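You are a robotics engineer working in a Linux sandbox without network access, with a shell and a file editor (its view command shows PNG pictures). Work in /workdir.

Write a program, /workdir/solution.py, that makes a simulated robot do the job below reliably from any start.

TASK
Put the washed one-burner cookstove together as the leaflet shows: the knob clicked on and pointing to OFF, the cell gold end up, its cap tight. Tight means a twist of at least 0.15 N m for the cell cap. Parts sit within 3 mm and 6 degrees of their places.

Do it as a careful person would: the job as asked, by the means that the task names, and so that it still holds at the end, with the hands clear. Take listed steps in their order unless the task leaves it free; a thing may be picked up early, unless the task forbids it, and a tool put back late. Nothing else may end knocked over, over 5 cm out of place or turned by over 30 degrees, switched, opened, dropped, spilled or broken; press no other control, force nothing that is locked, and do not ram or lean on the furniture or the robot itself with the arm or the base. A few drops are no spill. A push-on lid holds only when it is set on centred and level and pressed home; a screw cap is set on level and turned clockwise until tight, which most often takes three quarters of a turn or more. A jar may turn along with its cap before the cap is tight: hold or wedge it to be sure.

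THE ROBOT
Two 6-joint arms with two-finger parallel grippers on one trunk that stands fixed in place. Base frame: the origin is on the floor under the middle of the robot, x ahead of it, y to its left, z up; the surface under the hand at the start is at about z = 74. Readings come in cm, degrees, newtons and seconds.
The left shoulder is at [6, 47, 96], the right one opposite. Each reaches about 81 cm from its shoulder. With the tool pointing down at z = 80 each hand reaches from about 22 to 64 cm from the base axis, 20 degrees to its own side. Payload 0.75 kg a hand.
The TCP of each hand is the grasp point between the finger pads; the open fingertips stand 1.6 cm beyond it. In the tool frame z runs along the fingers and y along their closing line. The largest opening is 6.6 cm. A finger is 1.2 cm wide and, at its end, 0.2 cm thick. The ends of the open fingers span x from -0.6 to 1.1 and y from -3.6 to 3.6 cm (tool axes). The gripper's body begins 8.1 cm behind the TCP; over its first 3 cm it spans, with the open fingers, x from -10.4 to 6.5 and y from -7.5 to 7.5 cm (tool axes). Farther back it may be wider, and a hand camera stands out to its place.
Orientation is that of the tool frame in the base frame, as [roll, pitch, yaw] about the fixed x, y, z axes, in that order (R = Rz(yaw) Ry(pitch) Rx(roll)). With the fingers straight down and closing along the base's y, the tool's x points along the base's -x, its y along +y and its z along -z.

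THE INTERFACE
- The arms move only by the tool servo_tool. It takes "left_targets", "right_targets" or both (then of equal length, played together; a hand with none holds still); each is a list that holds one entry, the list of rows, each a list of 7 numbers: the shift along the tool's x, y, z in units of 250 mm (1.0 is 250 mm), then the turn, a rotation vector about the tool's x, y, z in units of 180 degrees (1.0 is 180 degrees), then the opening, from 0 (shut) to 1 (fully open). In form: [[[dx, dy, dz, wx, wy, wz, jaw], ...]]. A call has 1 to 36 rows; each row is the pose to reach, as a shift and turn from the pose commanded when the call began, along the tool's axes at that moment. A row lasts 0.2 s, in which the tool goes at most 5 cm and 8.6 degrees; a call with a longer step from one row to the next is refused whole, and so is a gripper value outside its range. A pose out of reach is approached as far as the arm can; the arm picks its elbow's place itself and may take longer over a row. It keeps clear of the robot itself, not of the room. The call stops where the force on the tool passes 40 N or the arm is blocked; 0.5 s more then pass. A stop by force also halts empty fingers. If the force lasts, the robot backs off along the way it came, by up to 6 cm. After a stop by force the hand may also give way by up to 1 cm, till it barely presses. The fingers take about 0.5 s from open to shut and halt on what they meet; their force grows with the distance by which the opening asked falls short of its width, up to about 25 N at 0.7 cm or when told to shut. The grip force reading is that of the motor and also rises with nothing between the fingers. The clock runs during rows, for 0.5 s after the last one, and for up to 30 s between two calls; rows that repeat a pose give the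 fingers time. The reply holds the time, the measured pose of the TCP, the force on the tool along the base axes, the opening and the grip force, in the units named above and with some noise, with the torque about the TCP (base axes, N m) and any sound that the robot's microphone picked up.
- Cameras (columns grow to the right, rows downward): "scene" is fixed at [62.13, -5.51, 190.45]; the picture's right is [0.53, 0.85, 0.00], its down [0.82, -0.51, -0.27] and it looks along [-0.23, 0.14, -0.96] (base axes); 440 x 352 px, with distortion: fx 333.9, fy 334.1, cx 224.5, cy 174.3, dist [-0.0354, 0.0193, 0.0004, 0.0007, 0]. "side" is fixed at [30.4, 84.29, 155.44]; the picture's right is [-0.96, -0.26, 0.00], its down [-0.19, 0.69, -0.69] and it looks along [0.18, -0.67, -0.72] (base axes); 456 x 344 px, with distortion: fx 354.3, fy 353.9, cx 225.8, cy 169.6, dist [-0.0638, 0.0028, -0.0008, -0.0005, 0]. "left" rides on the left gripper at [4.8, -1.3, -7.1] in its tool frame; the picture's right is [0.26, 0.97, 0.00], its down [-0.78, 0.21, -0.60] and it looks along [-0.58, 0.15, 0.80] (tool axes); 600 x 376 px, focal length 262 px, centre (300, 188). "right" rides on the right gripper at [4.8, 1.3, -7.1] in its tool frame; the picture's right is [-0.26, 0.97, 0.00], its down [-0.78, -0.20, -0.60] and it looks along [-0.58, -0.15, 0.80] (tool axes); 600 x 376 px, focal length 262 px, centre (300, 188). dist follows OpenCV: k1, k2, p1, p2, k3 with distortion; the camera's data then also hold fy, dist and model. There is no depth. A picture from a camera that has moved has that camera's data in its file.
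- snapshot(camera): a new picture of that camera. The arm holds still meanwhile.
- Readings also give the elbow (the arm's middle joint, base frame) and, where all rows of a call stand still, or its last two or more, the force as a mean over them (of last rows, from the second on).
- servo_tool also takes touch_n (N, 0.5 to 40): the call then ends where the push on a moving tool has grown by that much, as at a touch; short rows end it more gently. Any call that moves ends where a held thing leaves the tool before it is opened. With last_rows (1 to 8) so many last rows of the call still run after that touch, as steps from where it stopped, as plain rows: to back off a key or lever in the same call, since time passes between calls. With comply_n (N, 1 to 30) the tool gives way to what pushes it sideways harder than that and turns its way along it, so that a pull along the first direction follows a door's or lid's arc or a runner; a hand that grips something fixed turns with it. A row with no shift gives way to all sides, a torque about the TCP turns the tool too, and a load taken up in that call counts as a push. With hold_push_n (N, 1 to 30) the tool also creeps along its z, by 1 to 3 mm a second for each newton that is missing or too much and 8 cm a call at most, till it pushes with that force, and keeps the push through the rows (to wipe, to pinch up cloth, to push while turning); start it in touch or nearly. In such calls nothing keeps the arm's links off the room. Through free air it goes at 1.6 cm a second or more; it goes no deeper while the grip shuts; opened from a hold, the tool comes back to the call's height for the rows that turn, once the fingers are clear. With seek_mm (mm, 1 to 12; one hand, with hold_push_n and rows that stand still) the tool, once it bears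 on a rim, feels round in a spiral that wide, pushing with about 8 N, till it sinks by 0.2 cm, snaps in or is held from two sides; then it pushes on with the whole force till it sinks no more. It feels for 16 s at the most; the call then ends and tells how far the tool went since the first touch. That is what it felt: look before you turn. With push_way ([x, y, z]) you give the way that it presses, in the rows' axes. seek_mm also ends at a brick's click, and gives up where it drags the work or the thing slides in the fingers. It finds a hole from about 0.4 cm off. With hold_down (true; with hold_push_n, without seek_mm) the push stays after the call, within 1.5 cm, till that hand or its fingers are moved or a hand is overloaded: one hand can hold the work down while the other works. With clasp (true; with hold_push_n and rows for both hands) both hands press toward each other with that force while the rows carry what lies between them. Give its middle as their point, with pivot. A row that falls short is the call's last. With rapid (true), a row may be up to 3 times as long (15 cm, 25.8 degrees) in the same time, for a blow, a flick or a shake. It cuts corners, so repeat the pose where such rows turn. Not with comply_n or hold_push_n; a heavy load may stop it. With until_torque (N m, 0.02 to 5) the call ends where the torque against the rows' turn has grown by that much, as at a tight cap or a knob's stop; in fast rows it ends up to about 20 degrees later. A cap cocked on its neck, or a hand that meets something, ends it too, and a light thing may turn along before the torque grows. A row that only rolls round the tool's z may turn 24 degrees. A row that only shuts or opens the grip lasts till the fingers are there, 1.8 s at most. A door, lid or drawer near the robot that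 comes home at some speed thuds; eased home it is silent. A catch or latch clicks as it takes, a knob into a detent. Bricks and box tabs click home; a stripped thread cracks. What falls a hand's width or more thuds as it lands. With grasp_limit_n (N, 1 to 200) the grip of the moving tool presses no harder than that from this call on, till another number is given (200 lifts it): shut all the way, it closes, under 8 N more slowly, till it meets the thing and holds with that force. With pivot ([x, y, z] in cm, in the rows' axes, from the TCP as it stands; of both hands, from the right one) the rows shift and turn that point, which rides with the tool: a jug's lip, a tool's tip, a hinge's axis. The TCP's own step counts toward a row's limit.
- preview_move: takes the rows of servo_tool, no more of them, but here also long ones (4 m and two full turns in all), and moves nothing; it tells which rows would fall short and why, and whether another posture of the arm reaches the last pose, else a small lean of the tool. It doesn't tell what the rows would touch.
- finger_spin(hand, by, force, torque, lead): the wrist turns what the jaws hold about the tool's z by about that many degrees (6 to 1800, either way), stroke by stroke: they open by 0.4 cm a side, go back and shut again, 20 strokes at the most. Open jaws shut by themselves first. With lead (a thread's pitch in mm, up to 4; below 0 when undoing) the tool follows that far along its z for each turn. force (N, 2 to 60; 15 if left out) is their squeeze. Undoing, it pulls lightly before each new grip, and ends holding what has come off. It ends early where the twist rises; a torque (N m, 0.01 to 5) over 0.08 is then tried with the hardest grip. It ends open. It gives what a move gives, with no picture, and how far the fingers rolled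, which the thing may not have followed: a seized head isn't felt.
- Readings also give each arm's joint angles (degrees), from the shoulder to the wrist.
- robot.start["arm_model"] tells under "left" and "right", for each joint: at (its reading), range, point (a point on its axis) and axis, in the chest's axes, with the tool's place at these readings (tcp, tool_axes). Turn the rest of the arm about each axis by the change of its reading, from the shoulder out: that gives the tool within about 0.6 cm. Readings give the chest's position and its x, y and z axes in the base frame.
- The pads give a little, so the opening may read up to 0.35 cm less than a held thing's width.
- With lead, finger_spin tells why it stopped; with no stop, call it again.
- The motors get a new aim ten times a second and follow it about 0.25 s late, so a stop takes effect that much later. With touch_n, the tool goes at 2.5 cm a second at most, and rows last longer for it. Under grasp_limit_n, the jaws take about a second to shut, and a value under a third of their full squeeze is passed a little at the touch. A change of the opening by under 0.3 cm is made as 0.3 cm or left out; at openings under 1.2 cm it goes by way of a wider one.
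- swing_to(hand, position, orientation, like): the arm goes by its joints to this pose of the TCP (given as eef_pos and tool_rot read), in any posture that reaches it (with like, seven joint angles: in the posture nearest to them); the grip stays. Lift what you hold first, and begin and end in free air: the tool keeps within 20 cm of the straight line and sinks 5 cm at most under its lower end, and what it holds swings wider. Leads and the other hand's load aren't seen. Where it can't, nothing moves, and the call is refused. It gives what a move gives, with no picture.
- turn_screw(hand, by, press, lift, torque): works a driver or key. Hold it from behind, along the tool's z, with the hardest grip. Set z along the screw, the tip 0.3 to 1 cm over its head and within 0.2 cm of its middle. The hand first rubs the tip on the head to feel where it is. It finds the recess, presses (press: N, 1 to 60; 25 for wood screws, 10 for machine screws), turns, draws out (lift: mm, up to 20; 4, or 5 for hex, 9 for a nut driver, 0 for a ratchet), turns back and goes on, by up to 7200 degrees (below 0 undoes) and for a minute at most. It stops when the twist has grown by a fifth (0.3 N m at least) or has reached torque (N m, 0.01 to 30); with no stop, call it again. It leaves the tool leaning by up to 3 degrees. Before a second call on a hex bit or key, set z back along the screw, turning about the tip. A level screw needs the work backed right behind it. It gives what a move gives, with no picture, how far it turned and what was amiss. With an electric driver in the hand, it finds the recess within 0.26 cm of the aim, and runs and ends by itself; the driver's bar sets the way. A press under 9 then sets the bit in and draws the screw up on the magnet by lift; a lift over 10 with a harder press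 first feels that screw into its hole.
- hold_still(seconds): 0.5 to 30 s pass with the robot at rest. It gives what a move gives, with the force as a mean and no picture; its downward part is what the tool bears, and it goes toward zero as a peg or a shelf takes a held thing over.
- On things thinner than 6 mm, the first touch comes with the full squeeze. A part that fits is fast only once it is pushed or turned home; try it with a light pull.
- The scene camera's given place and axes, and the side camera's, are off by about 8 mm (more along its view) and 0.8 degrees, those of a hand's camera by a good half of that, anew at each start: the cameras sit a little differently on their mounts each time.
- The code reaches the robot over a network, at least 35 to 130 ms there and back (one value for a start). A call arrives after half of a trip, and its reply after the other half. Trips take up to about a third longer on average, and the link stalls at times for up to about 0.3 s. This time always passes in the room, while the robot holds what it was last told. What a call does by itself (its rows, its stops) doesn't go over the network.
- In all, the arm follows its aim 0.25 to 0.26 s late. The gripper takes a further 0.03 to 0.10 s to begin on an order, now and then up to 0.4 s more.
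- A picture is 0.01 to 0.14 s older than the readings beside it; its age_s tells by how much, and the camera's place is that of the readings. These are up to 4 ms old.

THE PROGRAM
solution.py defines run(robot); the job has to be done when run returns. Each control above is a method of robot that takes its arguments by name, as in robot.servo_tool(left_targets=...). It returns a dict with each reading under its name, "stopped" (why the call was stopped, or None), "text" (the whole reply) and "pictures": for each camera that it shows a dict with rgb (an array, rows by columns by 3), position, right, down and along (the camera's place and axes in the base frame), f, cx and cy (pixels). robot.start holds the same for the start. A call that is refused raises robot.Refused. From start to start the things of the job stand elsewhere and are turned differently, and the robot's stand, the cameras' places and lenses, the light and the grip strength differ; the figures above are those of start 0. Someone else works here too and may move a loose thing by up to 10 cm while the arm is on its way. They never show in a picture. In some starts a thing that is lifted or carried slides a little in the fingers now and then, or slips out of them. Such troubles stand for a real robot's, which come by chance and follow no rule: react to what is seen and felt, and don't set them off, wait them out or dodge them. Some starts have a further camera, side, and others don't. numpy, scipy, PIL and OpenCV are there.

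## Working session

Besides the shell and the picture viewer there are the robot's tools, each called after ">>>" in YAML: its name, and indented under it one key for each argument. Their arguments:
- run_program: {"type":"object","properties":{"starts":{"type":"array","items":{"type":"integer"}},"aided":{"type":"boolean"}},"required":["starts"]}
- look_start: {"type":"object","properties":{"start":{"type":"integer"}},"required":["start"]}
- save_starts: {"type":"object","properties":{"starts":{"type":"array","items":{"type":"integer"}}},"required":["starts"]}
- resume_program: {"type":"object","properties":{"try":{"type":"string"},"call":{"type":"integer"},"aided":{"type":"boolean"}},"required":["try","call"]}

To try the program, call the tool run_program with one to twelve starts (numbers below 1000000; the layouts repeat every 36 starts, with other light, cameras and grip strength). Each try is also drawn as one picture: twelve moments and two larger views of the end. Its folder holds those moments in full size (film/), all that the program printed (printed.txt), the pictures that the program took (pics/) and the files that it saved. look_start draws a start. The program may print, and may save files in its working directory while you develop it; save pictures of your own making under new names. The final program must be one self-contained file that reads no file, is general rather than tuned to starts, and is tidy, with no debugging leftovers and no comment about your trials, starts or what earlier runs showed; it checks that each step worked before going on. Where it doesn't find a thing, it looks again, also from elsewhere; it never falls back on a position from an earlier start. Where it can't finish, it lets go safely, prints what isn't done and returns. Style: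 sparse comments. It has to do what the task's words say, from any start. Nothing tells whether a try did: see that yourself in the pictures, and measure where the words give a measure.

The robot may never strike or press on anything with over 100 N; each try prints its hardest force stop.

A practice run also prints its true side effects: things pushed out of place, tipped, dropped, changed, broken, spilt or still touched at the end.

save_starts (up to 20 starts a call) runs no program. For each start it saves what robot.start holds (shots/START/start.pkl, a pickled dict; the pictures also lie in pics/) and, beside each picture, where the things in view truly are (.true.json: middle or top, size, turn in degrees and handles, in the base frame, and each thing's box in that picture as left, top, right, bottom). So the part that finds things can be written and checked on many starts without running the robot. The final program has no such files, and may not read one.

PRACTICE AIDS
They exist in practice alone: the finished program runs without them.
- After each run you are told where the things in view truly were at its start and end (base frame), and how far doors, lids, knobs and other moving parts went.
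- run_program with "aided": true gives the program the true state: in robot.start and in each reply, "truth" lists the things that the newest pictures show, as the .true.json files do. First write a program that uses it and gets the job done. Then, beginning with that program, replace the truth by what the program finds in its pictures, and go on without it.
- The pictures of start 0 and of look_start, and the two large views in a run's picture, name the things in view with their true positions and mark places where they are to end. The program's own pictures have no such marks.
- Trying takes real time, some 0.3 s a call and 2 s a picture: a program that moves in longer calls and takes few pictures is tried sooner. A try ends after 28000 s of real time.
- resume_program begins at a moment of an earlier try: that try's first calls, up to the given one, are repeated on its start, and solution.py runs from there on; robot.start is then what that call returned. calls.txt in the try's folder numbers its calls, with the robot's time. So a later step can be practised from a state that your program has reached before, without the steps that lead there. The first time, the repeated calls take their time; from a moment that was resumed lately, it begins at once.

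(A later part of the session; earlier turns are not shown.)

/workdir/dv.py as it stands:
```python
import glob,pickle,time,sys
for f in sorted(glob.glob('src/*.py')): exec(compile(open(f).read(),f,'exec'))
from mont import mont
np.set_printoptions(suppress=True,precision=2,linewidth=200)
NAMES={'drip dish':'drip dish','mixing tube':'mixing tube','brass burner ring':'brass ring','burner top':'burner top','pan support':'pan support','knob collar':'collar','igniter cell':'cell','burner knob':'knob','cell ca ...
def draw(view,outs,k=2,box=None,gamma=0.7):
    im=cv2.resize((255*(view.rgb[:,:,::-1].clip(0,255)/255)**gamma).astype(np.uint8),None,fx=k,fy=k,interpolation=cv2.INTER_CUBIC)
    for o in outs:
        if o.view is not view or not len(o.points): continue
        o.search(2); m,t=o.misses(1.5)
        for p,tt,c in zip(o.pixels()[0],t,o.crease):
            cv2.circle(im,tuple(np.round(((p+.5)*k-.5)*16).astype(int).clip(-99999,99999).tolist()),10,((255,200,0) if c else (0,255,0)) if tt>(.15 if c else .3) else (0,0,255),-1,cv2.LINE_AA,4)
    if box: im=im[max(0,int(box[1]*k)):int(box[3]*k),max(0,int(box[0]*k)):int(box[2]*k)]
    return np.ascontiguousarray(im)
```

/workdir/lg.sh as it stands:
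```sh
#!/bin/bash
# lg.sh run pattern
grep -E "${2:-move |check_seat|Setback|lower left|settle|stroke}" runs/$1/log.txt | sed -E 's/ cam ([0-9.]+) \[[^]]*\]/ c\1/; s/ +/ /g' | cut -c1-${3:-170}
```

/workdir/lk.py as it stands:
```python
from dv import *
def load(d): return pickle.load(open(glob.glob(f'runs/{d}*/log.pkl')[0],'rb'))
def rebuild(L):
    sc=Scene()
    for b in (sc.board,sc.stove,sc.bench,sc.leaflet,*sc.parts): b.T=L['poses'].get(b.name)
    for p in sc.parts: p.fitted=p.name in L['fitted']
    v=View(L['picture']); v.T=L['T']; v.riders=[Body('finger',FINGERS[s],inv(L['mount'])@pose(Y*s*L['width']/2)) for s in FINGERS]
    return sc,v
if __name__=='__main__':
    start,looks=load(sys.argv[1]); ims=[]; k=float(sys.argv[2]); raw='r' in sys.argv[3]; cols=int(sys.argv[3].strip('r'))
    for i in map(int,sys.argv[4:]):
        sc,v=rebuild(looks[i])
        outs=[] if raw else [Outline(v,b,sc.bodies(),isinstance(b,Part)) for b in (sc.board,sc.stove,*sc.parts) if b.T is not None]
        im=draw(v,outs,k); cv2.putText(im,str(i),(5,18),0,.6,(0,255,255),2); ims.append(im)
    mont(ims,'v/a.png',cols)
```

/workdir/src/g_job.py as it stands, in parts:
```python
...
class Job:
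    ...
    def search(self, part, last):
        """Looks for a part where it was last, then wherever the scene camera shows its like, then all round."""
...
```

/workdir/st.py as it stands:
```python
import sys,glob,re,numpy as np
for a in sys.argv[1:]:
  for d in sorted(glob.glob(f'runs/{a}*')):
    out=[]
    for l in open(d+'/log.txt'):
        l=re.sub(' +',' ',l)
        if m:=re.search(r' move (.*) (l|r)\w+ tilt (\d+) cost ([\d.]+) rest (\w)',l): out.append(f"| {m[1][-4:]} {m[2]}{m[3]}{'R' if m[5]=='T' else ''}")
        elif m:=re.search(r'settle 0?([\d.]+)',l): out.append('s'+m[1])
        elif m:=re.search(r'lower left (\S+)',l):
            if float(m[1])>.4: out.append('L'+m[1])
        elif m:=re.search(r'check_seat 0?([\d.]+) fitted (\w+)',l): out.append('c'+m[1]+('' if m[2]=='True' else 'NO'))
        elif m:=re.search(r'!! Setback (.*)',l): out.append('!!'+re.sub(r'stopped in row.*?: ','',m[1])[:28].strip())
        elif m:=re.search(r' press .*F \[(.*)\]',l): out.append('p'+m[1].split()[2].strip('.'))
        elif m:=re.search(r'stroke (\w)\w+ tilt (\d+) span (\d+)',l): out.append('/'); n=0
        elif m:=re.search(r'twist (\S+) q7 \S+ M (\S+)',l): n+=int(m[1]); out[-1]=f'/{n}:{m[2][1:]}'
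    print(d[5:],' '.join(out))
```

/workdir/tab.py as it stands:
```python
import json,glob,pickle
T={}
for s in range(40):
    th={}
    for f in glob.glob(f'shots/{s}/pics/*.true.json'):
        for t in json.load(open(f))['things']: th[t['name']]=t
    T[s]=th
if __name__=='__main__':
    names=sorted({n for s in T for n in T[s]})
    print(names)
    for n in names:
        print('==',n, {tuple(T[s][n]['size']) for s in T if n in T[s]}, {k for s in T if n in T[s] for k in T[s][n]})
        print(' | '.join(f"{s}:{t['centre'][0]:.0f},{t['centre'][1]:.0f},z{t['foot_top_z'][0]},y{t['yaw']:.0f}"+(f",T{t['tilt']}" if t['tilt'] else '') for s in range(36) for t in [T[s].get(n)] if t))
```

>>> run_program:
  starts: [146,149,152,154,156,158,160,161,162,165,167,172]
  aided: true

```text
start 146: the program ran to its end; ended at 651 s after 400 calls; force stops 0; side effects: none; picture: runs/033_start146/film.png
truly, at the start (base frame, cm): drip dish middle [57.0, -21.5, 76.0], turned -90.0 degrees; mixing tube middle [39.0, 22.5, 78.1], turned -90.0 degrees; brass burner ring middle [43.6, 43.0, 76.2], turned -155.0 degrees; burner top middle [32.4, 44.5, 75.1], turned -148.0 degrees; pan support middle [55.5, 29.0, 78.7], turned -90.0 degrees; knob collar middle [43.5, -17.0, 76.3], turned -90.0 degrees; igniter cell middle [34.4, -31.8, 77.7], turned -164.0 degrees; burner knob middle [41.7, -25.1, 76.6], turned -97.0 degrees; cell cap middle [39.4, -39.3, 75.9], turned -96.0 degrees; one-burner stove body middle [51.2, 1.8, 79.9], turned -90.0 degrees; burner parts board middle [50.0, 3.0, 75.7], turned -90.0 degrees
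truly, at the end (base frame, cm): drip dish middle [55.3, 3.1, 83.0], turned -111.0 degrees; mixing tube middle [55.3, 3.0, 82.9], turned -132.0 degrees; brass burner ring middle [55.3, 3.0, 86.1], turned 89.0 degrees; burner top middle [55.3, 3.0, 87.2], turned -36.0 degrees; pan support middle [55.2, 3.0, 85.7], turned -90.0 degrees; knob collar middle [41.3, 9.6, 82.6], turned -122.0 degrees; igniter cell middle [41.2, -4.4, 81.9], turned -146.0 degrees; burner knob middle [41.2, 9.6, 84.5], turned -89.0 degrees; cell cap middle [41.2, -4.4, 83.6], turned -47.0 degrees
The stove is put together.

start 149: the program ran to its end; ended at 708 s after 429 calls; force stops 0; side effects: none; picture: runs/033_start149/film.png
truly, at the start (base frame, cm): drip dish middle [56.2, -29.2, 76.0], turned 72.0 degrees; mixing tube middle [34.0, 22.5, 78.1], turned -90.0 degrees; brass burner ring middle [31.0, 33.5, 76.2], turned 95.0 degrees; burner top middle [30.3, 44.9, 75.6], turned 44.0 degrees; pan support middle [49.5, 32.6, 78.7], turned 86.0 degrees; knob collar middle [38.5, -17.0, 76.3], turned -90.0 degrees; igniter cell middle [30.3, -19.4, 77.7], turned -70.0 degrees; burner knob middle [29.0, -26.5, 76.6], turned -175.0 degrees; cell cap middle [32.0, -40.0, 75.8], turned -98.0 degrees; one-burner stove body middle [46.2, 1.8, 79.9], turned -90.0 degrees; burner parts board middle [45.0, 3.0, 75.7], turned -90.0 degrees
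truly, at the end (base frame, cm): drip dish middle [50.3, 3.1, 83.0], turned 133.0 degrees; mixing tube middle [50.3, 3.0, 82.9], turned -105.0 degrees; brass burner ring middle [50.3, 2.9, 86.1], turned -46.0 degrees; burner top middle [50.3, 2.9, 87.2], turned -59.0 degrees; pan support middle [50.2, 2.9, 85.7], turned 90.0 degrees; knob collar middle [36.3, 9.6, 82.6], turned -45.0 degrees; igniter cell middle [36.3, -4.5, 81.9], turned -64.0 degrees; burner knob middle [36.3, 9.5, 84.5], turned -90.0 degrees; cell cap middle [36.3, -4.5, 83.6], turned -30.0 degrees
The stove is put together.

start 152: the program ran to its end; ended at 1111 s after 598 calls; force stops 0; side effects: none; picture: runs/033_start152/film.png
truly, at the start (base frame, cm): drip dish middle [56.6, -27.7, 76.0], turned -95.0 degrees; mixing tube middle [29.2, 15.3, 78.1], turned 177.0 degrees; brass burner ring middle [30.4, 28.5, 76.2], turned -32.0 degrees; burner top middle [32.4, 41.1, 74.9], turned -132.0 degrees; pan support middle [50.5, 28.6, 78.7], turned 110.0 degrees; knob collar middle [38.5, -22.0, 76.3], turned -90.0 degrees; igniter cell middle [28.8, -18.8, 77.7], turned -53.0 degrees; burner knob middle [50.2, -44.2, 76.1], turned -12.0 degrees; cell cap middle [39.6, -33.0, 76.4], turned -166.0 degrees; one-burner stove body middle [46.2, -3.2, 79.9], turned -90.0 degrees; burner parts board middle [45.0, -2.0, 75.7], turned -90.0 degrees
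truly, at the end (base frame, cm): drip dish middle [50.3, -2.0, 83.0], turned -81.0 degrees; mixing tube middle [-5.4, 19.0, 7.5], turned -162.0 degrees; brass burner ring middle [30.4, 28.5, 76.2], turned -32.0 degrees; burner top middle [32.4, 41.1, 74.9], turned -132.0 degrees; pan support middle [50.5, 28.6, 78.7], turned 110.0 degrees; knob collar middle [38.5, -22.0, 76.3], turned -90.0 degrees; igniter cell middle [28.8, -18.8, 77.7], turned -53.0 degrees; burner knob middle [50.2, -44.2, 76.1], turned -12.0 degrees; cell cap middle [39.6, -33.0, 76.4], turned -166.0 degrees
mixing tube: stopped in row 8 (right hand): the held thing left the tool; the commanded pose is now the measured one
mixing tube: it is nowhere to be seen
mixing tube: it is nowhere to be seen
mixing tube: it is nowhere to be seen
mixing tube: it is nowhere to be seen
mixing tube: it is nowhere to be seen
mixing tube: it is nowhere to be seen
mixing tube: it is nowhere to be seen
Not done: mixing tube, brass ring, burner top, pan support, collar, knob, cell, cap

start 154: the program ran to its end; ended at 663 s after 427 calls; force stops 0; side effects: none; picture: runs/033_start154/film.png
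truly, at the start (base frame, cm): drip dish middle [52.0, -26.5, 76.0], turned -90.0 degrees; mixing tube middle [30.9, 19.5, 78.1], turned -90.0 degrees; brass burner ring middle [42.6, 40.3, 75.7], turned -71.0 degrees; burner top middle [28.1, 40.1, 75.1], turned 156.0 degrees; pan support middle [50.5, 24.0, 78.7], turned -90.0 degrees; knob collar middle [38.5, -22.0, 76.3], turned -90.0 degrees; igniter cell middle [31.4, -39.0, 77.7], turned 123.0 degrees; burner knob middle [49.5, -37.6, 76.6], turned -19.0 degrees; cell cap middle [36.6, -32.2, 76.4], turned -169.0 degrees; one-burner stove body middle [46.2, -3.3, 79.9], turned -90.0 degrees; burner parts board middle [45.0, -2.0, 75.7], turned -90.0 degrees
truly, at the end (base frame, cm): drip dish middle [50.3, -1.9, 83.0], turned -103.0 degrees; mixing tube middle [50.3, -2.0, 82.9], turned -133.0 degrees; brass burner ring middle [50.4, -2.0, 86.1], turned 169.0 degrees; burner top middle [50.4, -2.0, 87.2], turned -1.0 degrees; pan support middle [50.3, -1.9, 85.7], turned 180.0 degrees; knob collar middle [36.3, 4.5, 82.6], turned -62.0 degrees; igniter cell middle [36.3, -9.5, 81.9], turned 149.0 degrees; burner knob middle [36.2, 4.5, 84.5], turned -87.0 degrees; cell cap middle [36.3, -9.5, 83.6], turned -155.0 degrees
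The stove is put together.

start 156: the program ran to its end; ended at 705 s after 443 calls; force stops 0; side effects: none; picture: runs/033_start156/film.png
truly, at the start (base frame, cm): drip dish middle [61.7, -17.3, 76.0], turned 13.0 degrees; mixing tube middle [34.8, 26.1, 78.1], turned -153.0 degrees; brass burner ring middle [35.1, 39.7, 76.2], turned 26.0 degrees; burner top middle [39.9, 52.3, 74.9], turned -138.0 degrees; pan support middle [52.3, 37.5, 78.7], turned -8.0 degrees; knob collar middle [43.5, -12.0, 76.3], turned -90.0 degrees; igniter cell middle [38.7, -35.7, 76.5], turned -77.0 degrees; burner knob middle [36.7, -27.3, 76.6], turned -81.0 degrees; cell cap middle [54.1, -30.7, 76.4], turned -49.0 degrees; one-burner stove body middle [51.2, 6.8, 79.9], turned -90.0 degrees; burner parts board middle [50.0, 8.0, 75.7], turned -90.0 degrees
truly, at the end (base frame, cm): drip dish middle [55.3, 8.0, 83.0], turned 9.0 degrees; mixing tube middle [55.3, 7.9, 82.9], turned -170.0 degrees; brass burner ring middle [55.4, 7.9, 86.1], turned -46.0 degrees; burner top middle [55.3, 7.9, 87.2], turned 121.0 degrees; pan support middle [55.3, 7.8, 85.7], turned 0.0 degrees; knob collar middle [41.2, 14.5, 82.6], turned -150.0 degrees; igniter cell middle [41.3, 0.5, 81.9], turned -40.0 degrees; burner knob middle [41.2, 14.4, 84.5], turned -90.0 degrees; cell cap middle [41.3, 0.4, 83.6], turned -31.0 degrees; roti box handle middle [47.5, -74.5, 76.1], turned -90.0 degrees
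The stove is put together.

start 158: the program ran to its end; ended at 665 s after 414 calls; force stops 0; side effects: none; picture: runs/033_start158/film.png
truly, at the start (base frame, cm): drip dish middle [56.7, -25.0, 76.0], turned 113.0 degrees; mixing tube middle [31.8, 47.3, 76.9], turned 166.0 degrees; brass burner ring middle [31.8, 30.4, 76.2], turned -57.0 degrees; burner top middle [45.0, 45.2, 75.1], turned -106.0 degrees; pan support middle [48.1, 28.4, 78.7], turned 167.0 degrees; knob collar middle [38.5, -17.0, 76.3], turned -90.0 degrees; igniter cell middle [37.1, -40.8, 75.3], turned -177.0 degrees; burner knob middle [48.4, -39.5, 76.1], turned -94.0 degrees; cell cap middle [28.8, -36.1, 76.4], turned -91.0 degrees; one-burner stove body middle [46.2, 1.8, 79.9], turned -90.0 degrees; burner parts board middle [45.0, 3.0, 75.7], turned -90.0 degrees
truly, at the end (base frame, cm): drip dish middle [50.3, 3.1, 83.0], turned 113.0 degrees; mixing tube middle [50.3, 3.0, 82.9], turned 161.0 degrees; brass burner ring middle [50.4, 2.9, 86.1], turned -21.0 degrees; burner top middle [50.3, 3.0, 87.2], turned 172.0 degrees; pan support middle [50.2, 2.9, 85.7], turned 180.0 degrees; knob collar middle [36.3, 9.5, 82.6], turned -107.0 degrees; igniter cell middle [36.2, -4.5, 81.9], turned -76.0 degrees; burner knob middle [36.2, 9.5, 84.5], turned -88.0 degrees; cell cap middle [36.2, -4.5, 83.6], turned -80.0 degrees
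The stove is put together.

start 160: the program ran to its end; ended at 774 s after 501 calls; force stops 0; side effects: none; picture: runs/033_start160/film.png
truly, at the start (base frame, cm): drip dish middle [60.7, -31.8, 76.0], turned -99.0 degrees; mixing tube middle [44.0, 27.5, 78.1], turned -90.0 degrees; brass burner ring middle [37.8, 36.3, 75.9], turned -175.0 degrees; burner top middle [40.2, 44.1, 76.1], turned 93.0 degrees; pan support middle [59.0, 43.3, 78.7], turned 180.0 degrees; knob collar middle [48.5, -12.0, 76.3], turned -90.0 degrees; igniter cell middle [48.1, -35.2, 76.5], turned -128.0 degrees; burner knob middle [39.7, -12.6, 76.6], turned 55.0 degrees; cell cap middle [48.1, -25.3, 76.4], turned -30.0 degrees; one-burner stove body middle [56.2, 6.8, 79.9], turned -90.0 degrees; burner parts board middle [55.0, 8.0, 75.7], turned -90.0 degrees
truly, at the end (base frame, cm): drip dish middle [60.3, 8.0, 83.0], turned -19.0 degrees; mixing tube middle [60.2, 8.0, 82.9], turned -132.0 degrees; brass burner ring middle [60.2, 8.0, 86.1], turned -49.0 degrees; burner top middle [60.2, 7.9, 87.2], turned -26.0 degrees; pan support middle [60.2, 7.8, 85.7], turned -179.0 degrees; knob collar middle [46.2, 14.4, 82.6], turned -131.0 degrees; igniter cell middle [46.3, 0.3, 81.9], turned -95.0 degrees; burner knob middle [46.2, 14.3, 84.5], turned -90.0 degrees; cell cap middle [46.3, 0.3, 83.6], turned -19.0 degrees; roti box handle middle [52.5, -74.5, 76.1], turned -90.0 degrees
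The stove is put together.

start 161: the program ran to its end; ended at 668 s after 409 calls; force stops 0; side effects: none; picture: runs/033_start161/film.png
truly, at the start (base frame, cm): drip dish middle [60.5, -29.9, 76.0], turned 89.0 degrees; mixing tube middle [38.1, 23.0, 78.1], turned -150.0 degrees; brass burner ring middle [41.9, 42.0, 75.0], turned -139.0 degrees; burner top middle [32.3, 12.6, 75.1], turned -27.0 degrees; pan support middle [55.5, 24.0, 78.7], turned -90.0 degrees; knob collar middle [43.5, -22.0, 76.3], turned -90.0 degrees; igniter cell middle [47.6, -35.7, 77.7], turned -77.0 degrees; burner knob middle [36.0, -32.2, 76.6], turned 33.0 degrees; cell cap middle [51.5, -42.3, 76.4], turned -11.0 degrees; one-burner stove body middle [51.2, -3.2, 79.9], turned -90.0 degrees; burner parts board middle [50.0, -2.0, 75.7], turned -90.0 degrees
truly, at the end (base frame, cm): drip dish middle [55.3, -1.9, 83.0], turned 88.0 degrees; mixing tube middle [55.3, -2.0, 82.9], turned 102.0 degrees; brass burner ring middle [55.3, -2.0, 86.1], turned 68.0 degrees; burner top middle [55.3, -2.1, 87.2], turned 56.0 degrees; pan support middle [55.4, -2.0, 85.7], turned -90.0 degrees; knob collar middle [41.2, 4.4, 82.6], turned -65.0 degrees; igniter cell middle [41.3, -9.6, 81.9], turned -44.0 degrees; burner knob middle [41.2, 4.4, 84.5], turned -91.0 degrees; cell cap middle [41.3, -9.6, 83.6], turned 11.0 degrees
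The stove is put together.

start 162: the program ran to its end; ended at 725 s after 447 calls; force stops 0; side effects: none; picture: runs/033_start162/film.png
truly, at the start (base frame, cm): drip dish middle [57.2, -17.6, 76.0], turned 169.0 degrees; mixing tube middle [34.0, 27.5, 78.1], turned -90.0 degrees; brass burner ring middle [34.0, 36.5, 76.2], turned -90.0 degrees; burner top middle [28.7, 45.0, 76.1], turned -10.0 degrees; pan support middle [50.0, 39.3, 78.7], turned -2.0 degrees; knob collar middle [38.5, -12.0, 76.3], turned -90.0 degrees; igniter cell middle [41.7, -37.2, 75.3], turned 180.0 degrees; burner knob middle [30.3, -18.7, 76.6], turned 85.0 degrees; cell cap middle [49.9, -34.6, 75.8], turned -71.0 degrees; one-burner stove body middle [46.2, 6.8, 79.9], turned -90.0 degrees; burner parts board middle [45.0, 8.0, 75.7], turned -90.0 degrees
truly, at the end (base frame, cm): drip dish middle [50.3, 8.0, 83.0], turned 150.0 degrees; mixing tube middle [50.3, 7.9, 82.9], turned -100.0 degrees; brass burner ring middle [50.3, 7.9, 86.1], turned -107.0 degrees; burner top middle [50.2, 8.0, 87.2], turned -119.0 degrees; pan support middle [50.3, 7.9, 85.7], turned 0.0 degrees; knob collar middle [36.3, 14.5, 82.6], turned -165.0 degrees; igniter cell middle [36.3, 0.4, 81.9], turned -125.0 degrees; burner knob middle [36.3, 14.4, 84.5], turned -89.0 degrees; cell cap middle [36.3, 0.4, 83.6], turned -5.0 degrees; roti box handle middle [42.5, -74.5, 76.1], turned -90.0 degrees; one-burner stove body middle [46.3, 6.7, 79.9], turned -90.0 degrees
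drip dish: stopped in row 7 (right hand): the held thing left the tool; the commanded pose is now the measured one
The stove is put together.

start 165: the program ran to its end; ended at 477 s after 266 calls; force stops 0; side effects: none; picture: runs/033_start165/film.png
truly, at the start (base frame, cm): drip dish middle [53.4, -25.8, 76.0], turned -89.0 degrees; mixing tube middle [29.0, 15.0, 78.1], turned 82.0 degrees; brass burner ring middle [28.9, 24.5, 76.2], turned 132.0 degrees; burner top middle [35.9, 42.3, 74.9], turned -49.0 degrees; pan support middle [50.5, 24.0, 78.7], turned -90.0 degrees; knob collar middle [38.5, -22.0, 76.3], turned -90.0 degrees; igniter cell middle [48.3, -47.5, 75.3], turned 0.0 degrees; burner knob middle [27.1, -13.9, 76.1], turned -128.0 degrees; cell cap middle [37.3, -39.9, 76.4], turned 72.0 degrees; one-burner stove body middle [46.2, -3.2, 79.9], turned -90.0 degrees; burner parts board middle [45.0, -2.0, 75.7], turned -90.0 degrees
truly, at the end (base frame, cm): drip dish middle [50.3, -2.0, 83.0], turned -107.0 degrees; mixing tube middle [50.2, -2.0, 82.9], turned 59.0 degrees; brass burner ring middle [50.1, -2.0, 86.1], turned -137.0 degrees; burner top middle [50.1, -2.1, 87.2], turned 17.0 degrees; pan support middle [50.3, -1.9, 85.7], turned -179.0 degrees; knob collar middle [36.3, 4.6, 82.6], turned -68.0 degrees; igniter cell middle [48.3, -47.5, 75.3], turned 0.0 degrees; burner knob middle [27.1, -13.9, 76.1], turned -128.0 degrees; cell cap middle [37.3, -39.9, 76.4], turned 72.0 degrees
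knob: it needs another grip
knob: no grip in reach takes it to its seat
knob: no grip in reach takes it to its seat
knob: no grip in reach takes it to its seat
knob: no grip in reach takes it to its seat
knob: no grip in reach takes it to its seat
knob: no grip in reach takes it to its seat
knob: no grip in reach takes it to its seat
Not done: knob, cell, cap

start 167: the program ran to its end; ended at 620 s after 403 calls; force stops 0; side effects: none; picture: runs/033_start167/film.png
truly, at the start (base frame, cm): drip dish middle [54.1, -32.4, 76.0], turned -45.0 degrees; mixing tube middle [29.7, 20.0, 78.1], turned -96.0 degrees; brass burner ring middle [30.4, 32.3, 76.2], turned -157.0 degrees; burner top middle [39.4, 45.2, 75.1], turned 93.0 degrees; pan support middle [50.5, 29.0, 78.7], turned -90.0 degrees; knob collar middle [38.5, -17.0, 76.3], turned -90.0 degrees; igniter cell middle [32.9, -30.3, 77.7], turned 127.0 degrees; burner knob middle [30.2, -40.6, 75.4], turned -9.0 degrees; cell cap middle [37.3, -40.4, 75.2], turned 31.0 degrees; one-burner stove body middle [46.2, 1.8, 79.9], turned -90.0 degrees; burner parts board middle [45.0, 3.0, 75.7], turned -90.0 degrees
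truly, at the end (base frame, cm): drip dish middle [50.4, 3.1, 83.0], turned -50.0 degrees; mixing tube middle [50.3, 3.0, 82.9], turned -70.0 degrees; brass burner ring middle [50.2, 3.0, 86.1], turned -116.0 degrees; burner top middle [50.2, 2.9, 87.2], turned -12.0 degrees; pan support middle [50.3, 2.9, 85.7], turned -90.0 degrees; knob collar middle [36.3, 9.6, 82.6], turned -100.0 degrees; igniter cell middle [36.3, -4.5, 81.9], turned 157.0 degrees; burner knob middle [36.3, 9.5, 84.5], turned -90.0 degrees; cell cap middle [36.3, -4.5, 83.6], turned 38.0 degrees
The stove is put together.

start 172: the program ran to its end; ended at 699 s after 443 calls; force stops 0; side effects: none; picture: runs/033_start172/film.png
truly, at the start (base frame, cm): drip dish middle [56.0, -19.7, 76.0], turned 63.0 degrees; mixing tube middle [28.9, 28.3, 78.1], turned -20.0 degrees; brass burner ring middle [29.9, 40.1, 76.2], turned 89.0 degrees; burner top middle [37.1, 50.3, 75.1], turned -3.0 degrees; pan support middle [50.5, 34.0, 78.7], turned -90.0 degrees; knob collar middle [38.5, -12.0, 76.3], turned -90.0 degrees; igniter cell middle [31.3, -36.0, 75.3], turned -5.0 degrees; burner knob middle [28.9, -15.9, 76.6], turned 46.0 degrees; cell cap middle [47.0, -34.8, 75.8], turned 28.0 degrees; one-burner stove body middle [46.2, 6.8, 79.9], turned -90.0 degrees; burner parts board middle [45.0, 8.0, 75.7], turned -90.0 degrees
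truly, at the end (base frame, cm): drip dish middle [50.4, 8.2, 83.0], turned 53.0 degrees; mixing tube middle [50.3, 8.1, 82.9], turned -21.0 degrees; brass burner ring middle [50.4, 8.2, 86.1], turned 122.0 degrees; burner top middle [50.4, 8.2, 87.2], turned -96.0 degrees; pan support middle [50.4, 8.0, 85.7], turned -91.0 degrees; knob collar middle [36.4, 14.8, 82.6], turned -153.0 degrees; igniter cell middle [36.3, 0.8, 81.9], turned 172.0 degrees; burner knob middle [36.4, 14.8, 84.5], turned -90.0 degrees; cell cap middle [36.3, 0.8, 83.6], turned 80.0 degrees; roti box handle middle [42.5, -74.5, 76.1], turned -90.0 degrees
pan support: stopped in row 4 (left hand): the held thing left the tool; the commanded pose is now the measured one
The stove is put together.
```

```bash
cd /workdir && python3 st.py 033 032 | cut -c1-420; ./lg.sh 033_start152 "look #(2[0-9])|move |Setback|travel" 200 | sed -n '18,40p'
```

```text
033_start146 | dish r33 s.72 c.75 | tube l24 s.81 c.59 | ring l24 s.74 c.73 |  top l16 s.64 c.86 | port l24 s.78 c.74 | llar r24 s.76 c.86 | knob r30 s.78 c.79 p21 p22 c.79 | cell r0 s.79 c.81 | cap r23 s.65 c.61 /330:.07 /330:.04 /109:.38 /13:.58
033_start149 | dish r33 s.75 c.87 | tube l18 s.81 c.58 | ring l20 s.85 c.85 |  top l33 s.68 c.82 | port l12 s.76 c.77 | llar r18 s.83 c.87 | knob r18 s.82 c.84 p18 c.73 | cell r0 s.78 c.82 | cap r16 s.66 c.66 /330:.11 /330:.05 /109:.35 /13:.65
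033_start152 | dish r33 s.79 c.75 | tube r24 s.77 !!travel the held thing left t !!search it is nowhere to be s !!search it is nowhere to be s !!search it is nowhere to be s !!search it is nowhere to be s !!search it is nowhere to be s !!search it is nowhere to be s !!search it is nowhere to be s
033_start154 | dish r33 s.80 c.83 | tube l24 s.78 c.68 | ring l7 s.68 c.82 |  top l22 s.58 c.89 | port l24 s.77 c.81 | llar r6 s.78 L0.81 c.77 | knob r10 s.82 c.73 p17 p25 p29 c.78 | cell r0 s.75 c.82 | cap r0 s.67 c.59 /330:.12 /330:.10 /119:.43 /13:.34
033_start156 | dish r33 s.67 c.70 | tube l18 s.86 c.62 | ring l18 s.82 c.82 |  top l18 s.89 c.89 | port l12 s.87 c.73 | llar r40 s.70 c.78 | knob r18R s.68 s.76 | knob l0 s.84 c.86 p21 p23 c.86 | cell r6 s.69 L0.45 c.72 | cap r6 s.66 c.57 /330:.04 /330:.03 /101:.35 /13:.48
033_start158 | dish r33 s.58 c.79 | tube l18 s.64 c.59 | ring l18 s.84 c.77 |  top l12 s.84 c.89 | port l12 s.81 c.77 | llar r18 s.75 c.79 | knob r44 s.71 c.70 p19 p26 c.82 | cell r56 s.66 c.79 | cap r8 s.64 c.64 /320:.08 /320:.07 /114:.36 /13:.62
033_start160 | dish r33 s.84 c.91 | tube l24 s.83 c.68 | ring l2 s.74 c.83 |  top l24 s.78 c.71 | port l18 s.81 c.79 | llar r45 s.92 c.88 | knob r24R s.81 s.85 | knob l0 s.77 c.73 p14 p25 p26 c.77 | cell r18 s.82 c.81 | cap r18 s.76 c.71 /110:.11 /110:.14 /110:.14 /110:.03 /110:.04 /110:.09 /96:.37 /13:.53
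033_start161 | dish r33 s.81 c.71 | tube l35 s.73 c.78 | ring l35 s.57 c.89 |  top l30 s.71 c.80 | port l35 s.72 c.83 | llar r12 s.82 c.84 | knob r20 s.94 c.84 p12 p22 p20 p28 c.79 | cell r0 s.79 c.86 | cap r0 s.68 c.62 /330:0.00 /330:.12 /114:.38 /13:.74
033_start162 | dish r33 s.71 !!travel the held thing left t | dish r33 s.69 c.72 | tube l12 s.86 c.48 | ring l5 s.77 c.72 |  top l6 s.73 c.74 | port l0 s.81 c.64 | llar r30 s.79 c.87 | knob r35 s.84 L0.86 c.69 p23 p30 c.82 | cell r46 s.78 c.80 | cap r21 s.57 c.66 /330:.01 /330:0.04 /101:.44 /13:.52
033_start165 | dish r33 s.73 c.88 | tube r30 s.78 c.69 | ring l24 s.61 c.73 |  top l24 s.61 c.72 | port l24 s.75 c.79 | llar r12 s.73 c.81 | knob l20 | knob l20 s.76 !!grasp it needs another grip !!move no grip in reach takes !!move no grip in reach takes !!move no grip in reach takes !!move no grip in reach takes !!move no grip in reach takes !!move no grip in reach takes !!move no grip in reach takes
033_start167 | dish r33 s.81 c.80 | tube l18 s.73 c.52 | ring l18 s.80 c.76 |  top l7 s.63 c.87 | port l12 s.83 c.74 | llar r18 s.78 c.87 | knob r20 s.83 c.87 p21 p20 c.83 | cell r0 s.80 c.82 | cap r1 s.63 c.69 /320:.10 /320:.06 /135:.35 /13:.41
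033_start172 | dish r33 s.69 c.80 | tube l6 s.71 c.48 | ring l6 s.76 c.71 |  top l8 s.67 c.78 | port l0 s.80 !!travel the held thing left t | port l0 s.80 c.63 | llar r30 s.69 c.87 | knob r10R s.87 s.87 | knob l0 s.78 c.76 p18 c.78 | cell r45 s.81 c.77 | cap r19 s.58 c.62 /330:.05 /330:.06 /109:.35 /13:.68
032_start111 | dish r33 s.84 c.84 | tube l24 s.65 c.52 | ring l24 s.76 c.76 |  top l18 s.68 c.88 | port l24 s.84 L0.51 c.87 | llar r12 s.74 c.82 | knob r10 s.90 c.86 p18 p17 c.85 | cell r0 s.78 c.84 | cap r23 s.61 c.65 /320:0.00 /320:.05 /101:.42 /13:.54
032_start123 | dish r33 s.68 c.75 | tube l24 s.81 c.56 | ring l4 s.81 c.84 |  top l29 s.61 c.77 | port l24 s.82 c.80 | llar r24 s.69 c.82 | knob r30 s.88 c.77 p18 p24 c.84 | cell r0 s.70 L0.41 c.77 | cap r0 s.61 c.57 /330:.08 /330:.05 /119:.40 /13:.37
032_start29 | dish r33 s.79 c.79 | tube l24 s.77 c.60 | ring l24 s.73 c.81 |  top l30 s.90 c.91 | port l24 s.84 c.81 | llar r24 s.80 c.87 | knob r6R s.74 s.80 | knob l6 s.78 c.83 p16 p18 c.84 | cell r0 s.84 c.85 | cap r0 s.76 c.66 /330:.04 /330:.06 /104:.33 /13:.40
032_start30 | dish r33 s.62 c.78 | tube l12 s.80 c.53 | ring l12 s.12 !!grasp it is not where it was | ring l12 s.84 c.79 |  top l12 s.89 c.87 | port l12 s.84 c.76 | llar r18 s.71 c.81 | knob r0R s.81 s.77 | knob l0 s.82 c.86 p21 p21 c.86 | cell r0 s.74 c.80 | cap r0 s.58 c.71NO | cap r12 s.50 c.68NO | cap r10 s.51 c.62 /330:.05 /330:.06 /127:.48 /13:.39
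032_start31 | dish r33 s.64 c.69 | tube l24 s.86 c.64 | ring l9 s.91 c.79 |  top l24 s.60 c.82 | port l24 s.83 c.79 | llar r30 s.77 c.83 | knob r30 s.73 c.72 p18 p23 c.85 | cell r0 s.77 L0.45 c.75NO | cell r2 s.63 L3.74 c.69 | cap r23 s.51 c.68 /330:.05 /330:.07 /88:.39 /26:.55
032_start32 | dish r33 s.15 !!grasp it is not where it was | dish r33 s.82 c.84 | tube l35 s.84 c.80 | ring l35 s.64 c.90 |  top l35 s.56 c.83 | port l40 s.85 c.84 | llar r12 s.80 c.85 | knob r0R s.82 s.84 | knob l6 s.88 c.86 p14 p22 p23 p29 c.88 | cell r0 s.85 c.70 | cap r0 s.70 c.64 /330:.09 /330:.08 /114:.37 /18:.41
032_start34 | dish r33 s.64 c.80 | tube l35 s.69 c.84 | ring l27 s.61 c.92 |  top r34 s.63 c.85 | port l40 s.85 c.86 | llar r18 s.78 c.83 | knob r20 s.92 c.76 p11 p22 c.88 | cell r0 s.74 L0.50 c.80 | cap r1 s.71 c.59 /330:.05 /330:.09 /109:.39 /26:.70
032_start35 | dish r33 s.72 c.79 | tube l18 s.70 c.58 | ring l20 s.82 c.84 |  top l18 s.88 c.86 | port l12 s.80 c.80 | llar r18 s.71 c.79 | knob r20 s.89 c.72 p21 p22 c.79 | cell r0 s.75 c.79 | cap r0 s.59 c.60 /330:.09 /330:.09 /124:.36 /13:.45
032_start99 | dish r33 s.74 c.81 | tube l18 s.85 c.61 | ring l12 s.79 c.83 |  top l19 s.75 !!travel the held thing left t |  top l1 s.62 L0.55 c.76NO |  top l23 s.75 c.90 | port l12 s.85 c.78 | llar r18 s.80 c.88 | knob r20 s.93 c.86 p23 p26 c.85 | cell r0 s.81 c.82 | cap r0 s.64 c.68 /330:.04 /330:.05 /114:.51 /13:.53
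 63 116.3 travel right to [ 50.33 -10.67 86.92] tilt 31 miss [-0.08 -0.06 -0.54 -0.35 0.37 -0.09] lag [0.08 0.35 1.1 ] F [ 2. -1. 1.] w 0.36 load [-0.09 -0.07 2.13]
 79 135.7 move mixing tube right tilt 24 cost 1.9 rest False
 81 141.4 travel right to [26.9 11.67 84.68] tilt 24 miss [-0.12 -0.12 -0.31 -0.21 0.25 0.34] lag [-0.1 0.33 0.76] F [-1. -2. 2.] w 6.57
 82 141.4 look #20 right q [68. 52. 52. 6. 52. -6.] c0.73
 90 152.8 look #21 right q [68. 57. 42. 6. 56. -6.] c0.73 mixing tube seat [-21.07 17.31 -1.99] tilt [-0. 0.7] | true [29.2, 15.3, 80.9] T1 y177.0 err [-0.06 -0.03 0.01]
 91 155.7 !! Setback travel stopped in row 8 (right hand): the held thing left the tool; the commanded pose is now the measured one
 96 167.2 travel left to [27.06 15.52 91.89] tilt 10 miss [ 0.11 -0.08 0. -0.29 -0.08 -0.16] lag [ 0.19 -0.41 0.37] F [-4. 5. -1.] w 6.60
 97 167.2 look #22 left q [-56. 14. 100. 10. 74. 35.] c0.63
 99 172.2 travel left to [24.12 11.53 91.89] tilt 10 miss [ 0.08 -0.07 0.07 0.03 -0.12 -0.2 ] lag [-0.05 -0.34 0.41] F [-5. 8. -2.] w 6.60
 100 172.2 look #23 left q [-57. 17. 95. -2. 77. -32.] c0.73
 104 182.8 travel left to [34.71 58.52 90.69] tilt 10 miss [-0.25 -0.01 -0.17 -0.04 0.26 -0.28] lag [0.21 0.15 0.1 ] F [-1. 0. 3.] w 6.60
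 105 182.8 look #24 left q [ 18. 9. 110. 9. 70. 31.] c0.56
 107 187.5 travel left to [37.98 54.81 90.69] tilt 10 miss [-0.07 -0.05 -0.09 0.16 0.26 0.21] lag [0.44 0.1 0.4 ] F [-7. -2. -1.] w 6.60
 108 187.5 look #25 left q [ 17. 12. 106. -3. 72. -35.] c0.00
 110 196.8 travel left to [23.2 50.83 90.69] tilt 10 miss [ 0.01 -0.01 -0.15 -0.03 0.26 0.09] lag [0.09 0.04 0.4 ] F [ 7. 0. -1.] w 6.60
 111 196.8 look #26 left q [ 9. -14. 138. 10. 66. 32.] c0.50
 113 201.8 travel left to [25.72 46.57 90.69] tilt 10 miss [ 0.05 -0.07 -0.04 -0.03 0.35 0.06] lag [0.36 0.06 0.24] F [-6. -0. -0.] w 6.60
 114 201.8 look #27 left q [ 7. -11. 134. -3. 66. -34.] c0.71
 117 214.4 travel right to [ 51.79 -10.31 88.73] tilt 10 miss [ 0.2 0.36 0.1 0.7 -0.25 0.17] lag [0.08 0.14 0.97] F [-14. -13. -2.] w 6.60
 118 214.4 look #28 right q [40. 54. 36. -1. 79. 24.] c0.79
 120 218.6 travel right to [ 55.91 -16.51 88.73] tilt 10 miss [ 0.04 0.13 0.03 0.2 0.2 -0.12] lag [0.28 0. 0.97] F [-16. -9. -2.] w 6.60
 121 218.6 look #29 right q [ 30. 55. 34. 8. 82. -36.] c0.87
 124 236.7 travel left to [27.91 1.87 95.68] tilt 10 miss [ 0.04 -0.09 0.14 -0.1 -0.1 0.17] lag [-0.03 -0.19 0.52] F [-6. 13. -3.] w 6.60
```

```bash
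cd /workdir && ./lg.sh 033_start165 "knob" 220 | head -20; cat h8.py; cat h6.py
```

```text
 49 63.0 > find_parts ['drip dish', 'mixing tube', 'brass ring', 'burner top', 'pan support', 'collar', 'knob', 'cell', 'cap']
knob seat [18.33 -8.55 -8.55] tilt [23.7 0.7] yaw -41.5 | true [27.1, -13.9, 76.1] T26 y-128.0 err [-0.08 0.02 -0.05]
 210 347.4 move knob left tilt 20 cost 7.3 rest False
 210 347.4 move knob left tilt 20 cost 7.3 rest False
 210 347.4 > grasp knob
 214 360.4 settle 0.76 knob seat [18.43 -8.61 -8.48] tilt [26.1 -0.9] yaw -37.1 | true [27.1, -13.9, 76.1] T26 y-128.0 err [-0.09 -0.04 -0. ]
 214 360.4 > recover knob False
 216 364.5 > recover knob True
 218 370.1 > search knob
 225 384.1 > find_parts ['knob']
knob seat [18.35 -8.49 -8.5 ] tilt [25.7 0. ] yaw -38.1 | true [27.1, -13.9, 76.1] T26 y-128.0 err [-0.05 0.04 -0.02]
 225 384.1 > recover knob True
 227 391.4 > search knob
 233 400.8 > find_parts ['knob']
knob seat [18.32 -8.46 -8.54] tilt [25.8 0.7] yaw -38.6 | true [27.1, -13.9, 76.1] T26 y-128.0 err [-0.05 0.05 -0.06]
 233 400.8 > recover knob True
 235 408.1 > search knob
 241 417.3 > find_parts ['knob']
knob seat [18.34 -8.47 -8.5 ] tilt [25.6 0.3] yaw -38.4 | true [27.1, -13.9, 76.1] T26 y-128.0 err [-0.06 0.03 -0.02]
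 241 417.3 > recover knob True
from dv import *
exec(open('dev_log.py').read())
def revive(run,call):
    d=glob.glob(f'runs/{run}*')[0]; start,looks=pickle.load(open(d+'/log.pkl','rb')); st=pickle.load(open(d+'/states.pkl','rb'))
    class R: pass
    R.start=start; return resume(R,st[call].hex()),looks
if __name__=='__main__':
    job,_=revive(sys.argv[1],int(sys.argv[2])); arm=[a for a in job.arms if a.load][0]; p=arm.load
    print(inv(arm.grip)); print([h for c,h in holds(p)][:2])
    for sl in (0,.25,.5,1):
        c,g=job.planner.landing(arm,p,job.scene.seat(p),inv(arm.grip),p.depth,sl)
        print(sl,c, g is not None and (angle(g[:3,2],Z),arm.posture(raised(g,p.depth+HOVER)@inv(arm.grip)),job.planner.room(arm,g@inv(arm.grip),jaw_for(p),p)))
from dv import *
from tab import T as TR
for s in map(int,sys.argv[1:]):
    class R: pass
    R.start=pickle.load(open(f'shots/{s}/start.pkl','rb')); job=Job(R); sc=job.scene
    tr={NAMES[k]:v for k,v in TR[s].items()}; sc.set_board(pose((*tr['board']['centre'][:2],75.2)))
    for p in sc.parts:
        e=tr.get(p.name)
        if e: p.T=pose((*e['centre'][:2],e['foot_top_z'][0] if not e['tilt'] else 75.2),turn(Z,e['yaw']))
    out=[]; t=time.time()
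    for p in sc.parts:
        if p.T is None: continue
        txt=p.name[-4:]+':'
        for k in range(3):
            try: arm,tool,rest=job.planner.move(p)
            except Setback: txt+='FAIL'; break
            txt+=f'{arm.name[0]}{angle(tool[:3,2],-Z):.0f}({job.planner.cost:.0f})'
            if rest is None: break
            p.T=rest[0]
        p.T=sc.seat(p); out.append(txt)
    print(s,tr['board']['centre'][:2],' '.join(out),round(time.time()-t))
```

```bash
cd /workdir && grep -E "look #" runs/033_start165/log.txt | awk '$1>=210 && $1<=226' | cut -c1-70; python3 lk.py 033_start165 1.2 2 44 45 && cp v/a.png v/b.png; python3 lk.py 033_start152 1.2 2r 20 21; python3 -c "
import cv2,numpy as np
cv2.imwrite('v/a.png',np.vstack([cv2.imread('v/b.png'),cv2.imread('v/a.png')]))"
```

```text
 210  347.4 look #45 right q [61. 46. 54. -4. 69. 14.] cam 0.78 [ 0.08
 214  360.4   look #46 left q [ -69.   53.   56.   -7.   51. -108.] ca
 222  379.3   look #47 right q [ 61.  15. 102.   5.  73.  30.] cam 0.7
 225  384.1   look #48 right q [ 59.  10. 109.  -7.  70. -36.] cam 0.7
```

View /workdir/v/a.png

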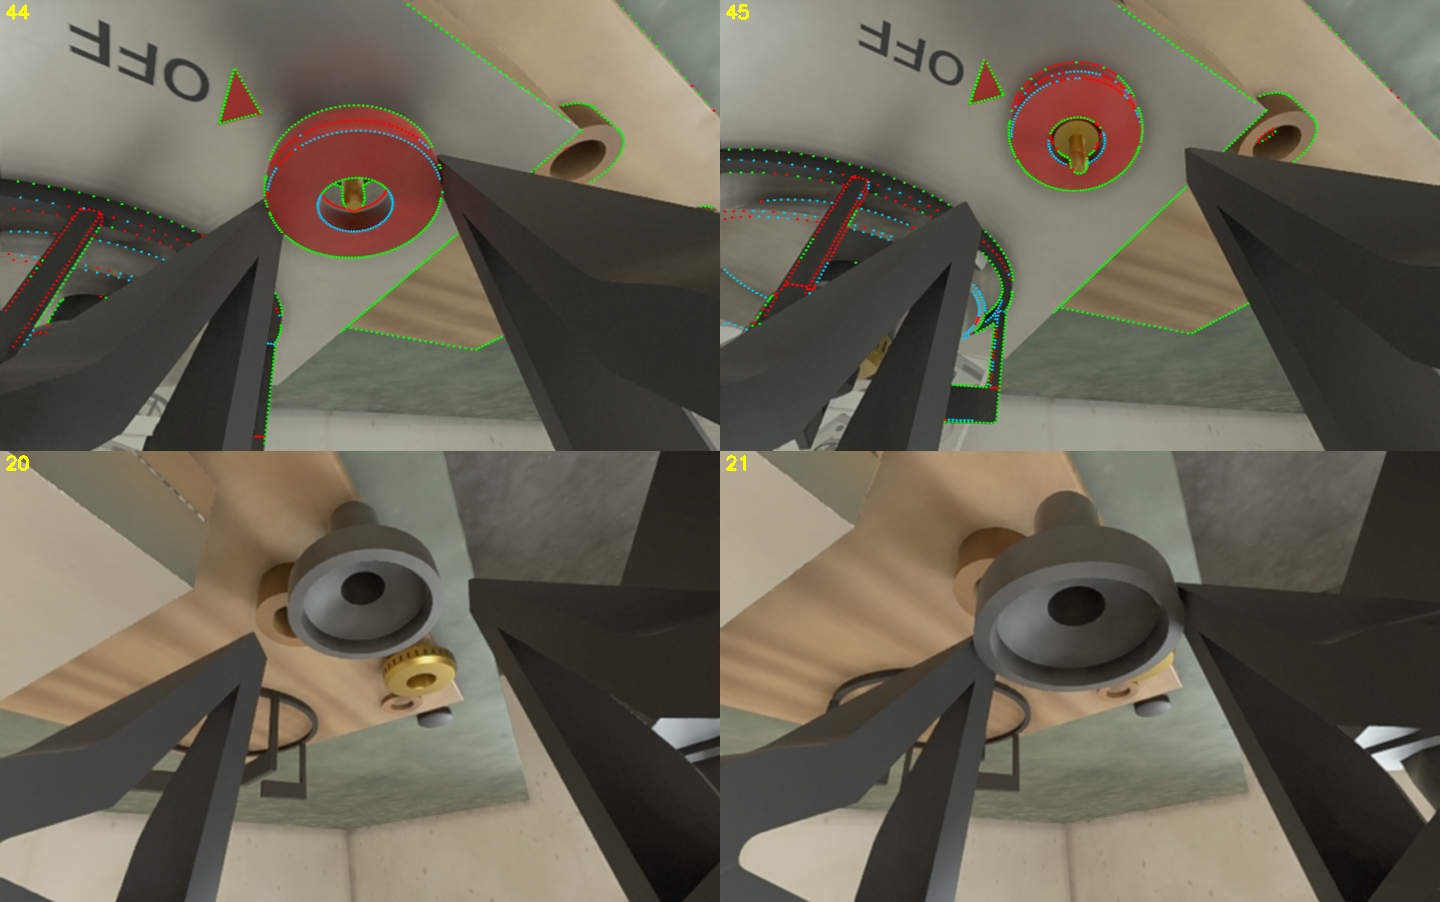

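```bash
cd /workdir && awk '$1>=82 && $1<=93' runs/033_start152/log.txt | sed -E 's/ +/ /g' | cut -c1-250; for d in 033_start162 033_start172; do grep -B3 "Setback.*left the tool" runs/$d/log.txt | sed -E 's/ +/ /g' | cut -c1-230 | grep -v "Setback"; done; echo; cat > gm.py <<'E'
import sys,glob,re,numpy as np
for a in sys.argv[1:]:
  for d in sorted(glob.glob(f'runs/{a}*')):
    out=[]; L=open(d+'/log.txt').read().split('\n'); k=0
    for i,l in enumerate(L):
        if '> grasp' in l: k=0; name=l.split()[-1]
        if m:=re.search(r'place_load (\S+) grip moved \[(.*)\]',l):
            g=np.array(m[2].split(),float); k+=1
            if np.linalg.norm(g[:3])>.35 or np.linalg.norm(g[3:])>5: out.append(f'{name}{k}:{np.linalg.norm(g[:3]):.1f}/{np.linalg.norm(g[3:]):.0f}')
        if 'Setback' in l and 'left the tool' in l: out.append(f'SLIP-{name}{k}')
    print(d[5:],' '.join(out),end=' | ')
E
python3 gm.py 025 029 030 032 033
```

```text
 82 141.4 look #20 right q [68. 52. 52. 6. 52. -6.] cam 0.73 [ 0.08 -0.21 -0.18 -0.33 -0.02 -0.1 ]
 82 141.4 settle 0.77 mixing tube seat [-20.99 17.32 -4.79] tilt [ 0. -0.] | true [29.2, 15.3, 78.1] T0 y177.0 err [-0.03 -0.02 0.01]
 83 143.5 glide miss [-0.13 0.1 -0.05 0.05 -0.06 0.18] lag [0.04 0.45 1.23] F [ -4. -15. 1.] w 6.57
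 83 143.5 > trim [-0.13 0.1 -0.05]
 86 147.3 glide miss [ 0.06 0.08 0.13 0.21 -0.07 -0.02] lag [-0.02 0.4 1.07] F [ -6. -15. 0.] w 6.57
 86 147.3 trim miss [0.06 0.08 0.13] lag [-0.02 0.4 1.07] F [ -6. -15. 0.] w 6.57
 87 149.1 glide miss [-0.01 0.11 0.12 0.59 -0.31 0.1 ] lag [0.34 0.48 1.17] F [ -6. -15. 1.] w 6.57
 87 149.1 > trim [-0. 0.13 0.13]
 87 149.1 trim miss [-0. 0.13 0.13] lag [0.34 0.48 1.17] F [ -6. -15. 1.] w 6.57
 88 150.5 set_jaw 0.0 lag [0.29 0.41 1.14] F [ -5. -15. 2.] w 5.67
 89 152.8 glide miss [-0.06 -0.04 -0.4 -0.22 0.24 0.18] lag [0.45 0.79 4.88] F [-1. 0. -7.] w 5.67 load [-21.1 17.26 -1.99]
 90 152.8 place_load 0.73 grip moved [-0.15 0.03 -0.04 -0.44 -0.21 0.2 ]
 90 152.8 look #21 right q [68. 57. 42. 6. 56. -6.] cam 0.73 [ 0.05 -0.06 -0.1 -0.14 0.06 0.03] mixing tube seat [-21.07 17.31 -1.99] tilt [-0. 0.7] | true [29.2, 15.3, 80.9] T1 y177.0 err [-0.06 -0.03 0.01]
 91 155.7 ** servo_tool ['heard: thud', 'stopped in row 8 (right hand): the held thing left the tool; the commanded pose is now the'] [([30.09, 13.46, 97.1], [-7.3, -16.4, -3.6], 0.0, 16.6)]
 91 155.7 !! Setback travel stopped in row 8 (right hand): the held thing left the tool; the commanded pose is now the measured one
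 91 155.7 > recover mixing tube False
 92 156.5 ** swing_to ['heard: thud, thud'] []
 93 157.3 > search mixing tube
 57 101.4 place_load 0.72 grip moved [-0.09 -0.06 -0.51 -1.59 0.49 -0.77]
 57 101.4 look #15 right q [13. 48. 74. 38. 55. -8.] cam 0.37 [-0.03 0.07 -0.03 0.08 0.08 0.01] drip dish seat [ 6.94 -25.66 -4.69] tilt [1.5 0.5] | true [57.2, -17.6, 78.1] T3 y168.0 err [-0.12 -0.11 0.27]
 58 104.3 ** servo_tool ['stopped in row 7 (right hand): the held thing left the tool; the commanded pose is now the'] [([57.11, -23.2, 89.27], [3.3, -0.3, 0.0], 0.0, 25.4)]
 165 265.0 place_load 0.71 grip moved [-0.02 -0.01 -0.03 0.13 -0.07 -0.15]
 165 265.0 look #36 left q [-18. 25. 101. 0. 55. -18.] cam 0.81 [-0.01 0.02 0. 0.06 0.03 -0.05] pan support seat [ 0.07 26.3 -5.67] tilt [0.2 0.5] yaw 0.2 | true [50.2, 34.2, 79.9] T0 y-90.0 err [0.04 0.01 0.1 ]
 166 267.8 ** servo_tool ['stopped in row 4 (left hand): the held thing left the tool; the commanded pose is now the '] [([47.01, 33.82, 89.51], [-2.6, 0.2, -0.2], 0.0, 25.9)]

025_start13 dish1:0.6/3 | 025_start14 dish1:0.5/2 SLIP-cell1 | 025_start20  | 025_start21  | 025_start6 dish1:0.7/4 | 025_start9 dish1:0.6/4 SLIP-support1 support1:1.8/1 SLIP-support1 cap4:0.1/6 | 029_start11 dish1:0.5/3 tube1:0.7/1 knob1:0.4/3 cap2:0.3/6 | 029_start18 dish1:0.4/3 support1:0.5/4 support2:0.4/3 | 029_start19 dish1:0.5/2 | 029_start24 dish1:0.7/3 | 029_start26  | 029_start28 dish1:0.6/3 support2:0.5/4 support3:0.7/3 | 029_start33  | 029_start4 dish1:0.4/3 | 030_start109 dish1:0.7/3 SLIP-dish1 dish1:0.5/3 SLIP-tube1 ring3:0.1/7 | 030_start110 dish1:0.4/3 SLIP-ring1 | 030_start111 dish1:0.6/4 SLIP-tube0 | 030_start115 dish1:0.6/4 dish3:0.6/4 | 030_start116 top2:0.4/3 | 030_start118 dish1:0.4/2 | 030_start120 dish1:0.4/2 | 030_start123 dish1:0.4/3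 | 030_start125 SLIP-dish1 dish1:0.6/4 knob2:0.6/1 | 030_start130 dish1:0.4/2 | 030_start131  | 030_start133 dish1:0.5/4 top2:0.7/1 | 032_start111 support5:0.5/1 | 032_start123 dish1:0.9/4 | 032_start29 dish1:0.7/4 | 032_start30 cap1:0.6/3 | 032_start31 dish1:0.4/4 cap1:0.2/6 cap3:0.2/8 | 032_start32  | 032_start34  | 032_start35  | 032_start99 dish1:0.4/3 SLIP-top1 top1:0.8/30 top4:0.3/10 | 033_start146 dish1:0.4/3 | 033_start149 dish1:0.6/4 | 033_start152 dish1:0.4/2 SLIP-tube1 | 033_start154  | 033_start156 dish1:0.6/2 | 033_start158 dish1:0.4/1 | 033_start160  | 033_start161 dish1:0.5/2 top1:0.4/0 | 033_start162 dish1:0.5/2 SLIP-dish1 dish1:0.6/3 | 033_start165 dish1:0.5/3 | 033_start167 dish1:0.4/3 | 033_start172 dish1:0.4/1 SLIP-support1 | 
```

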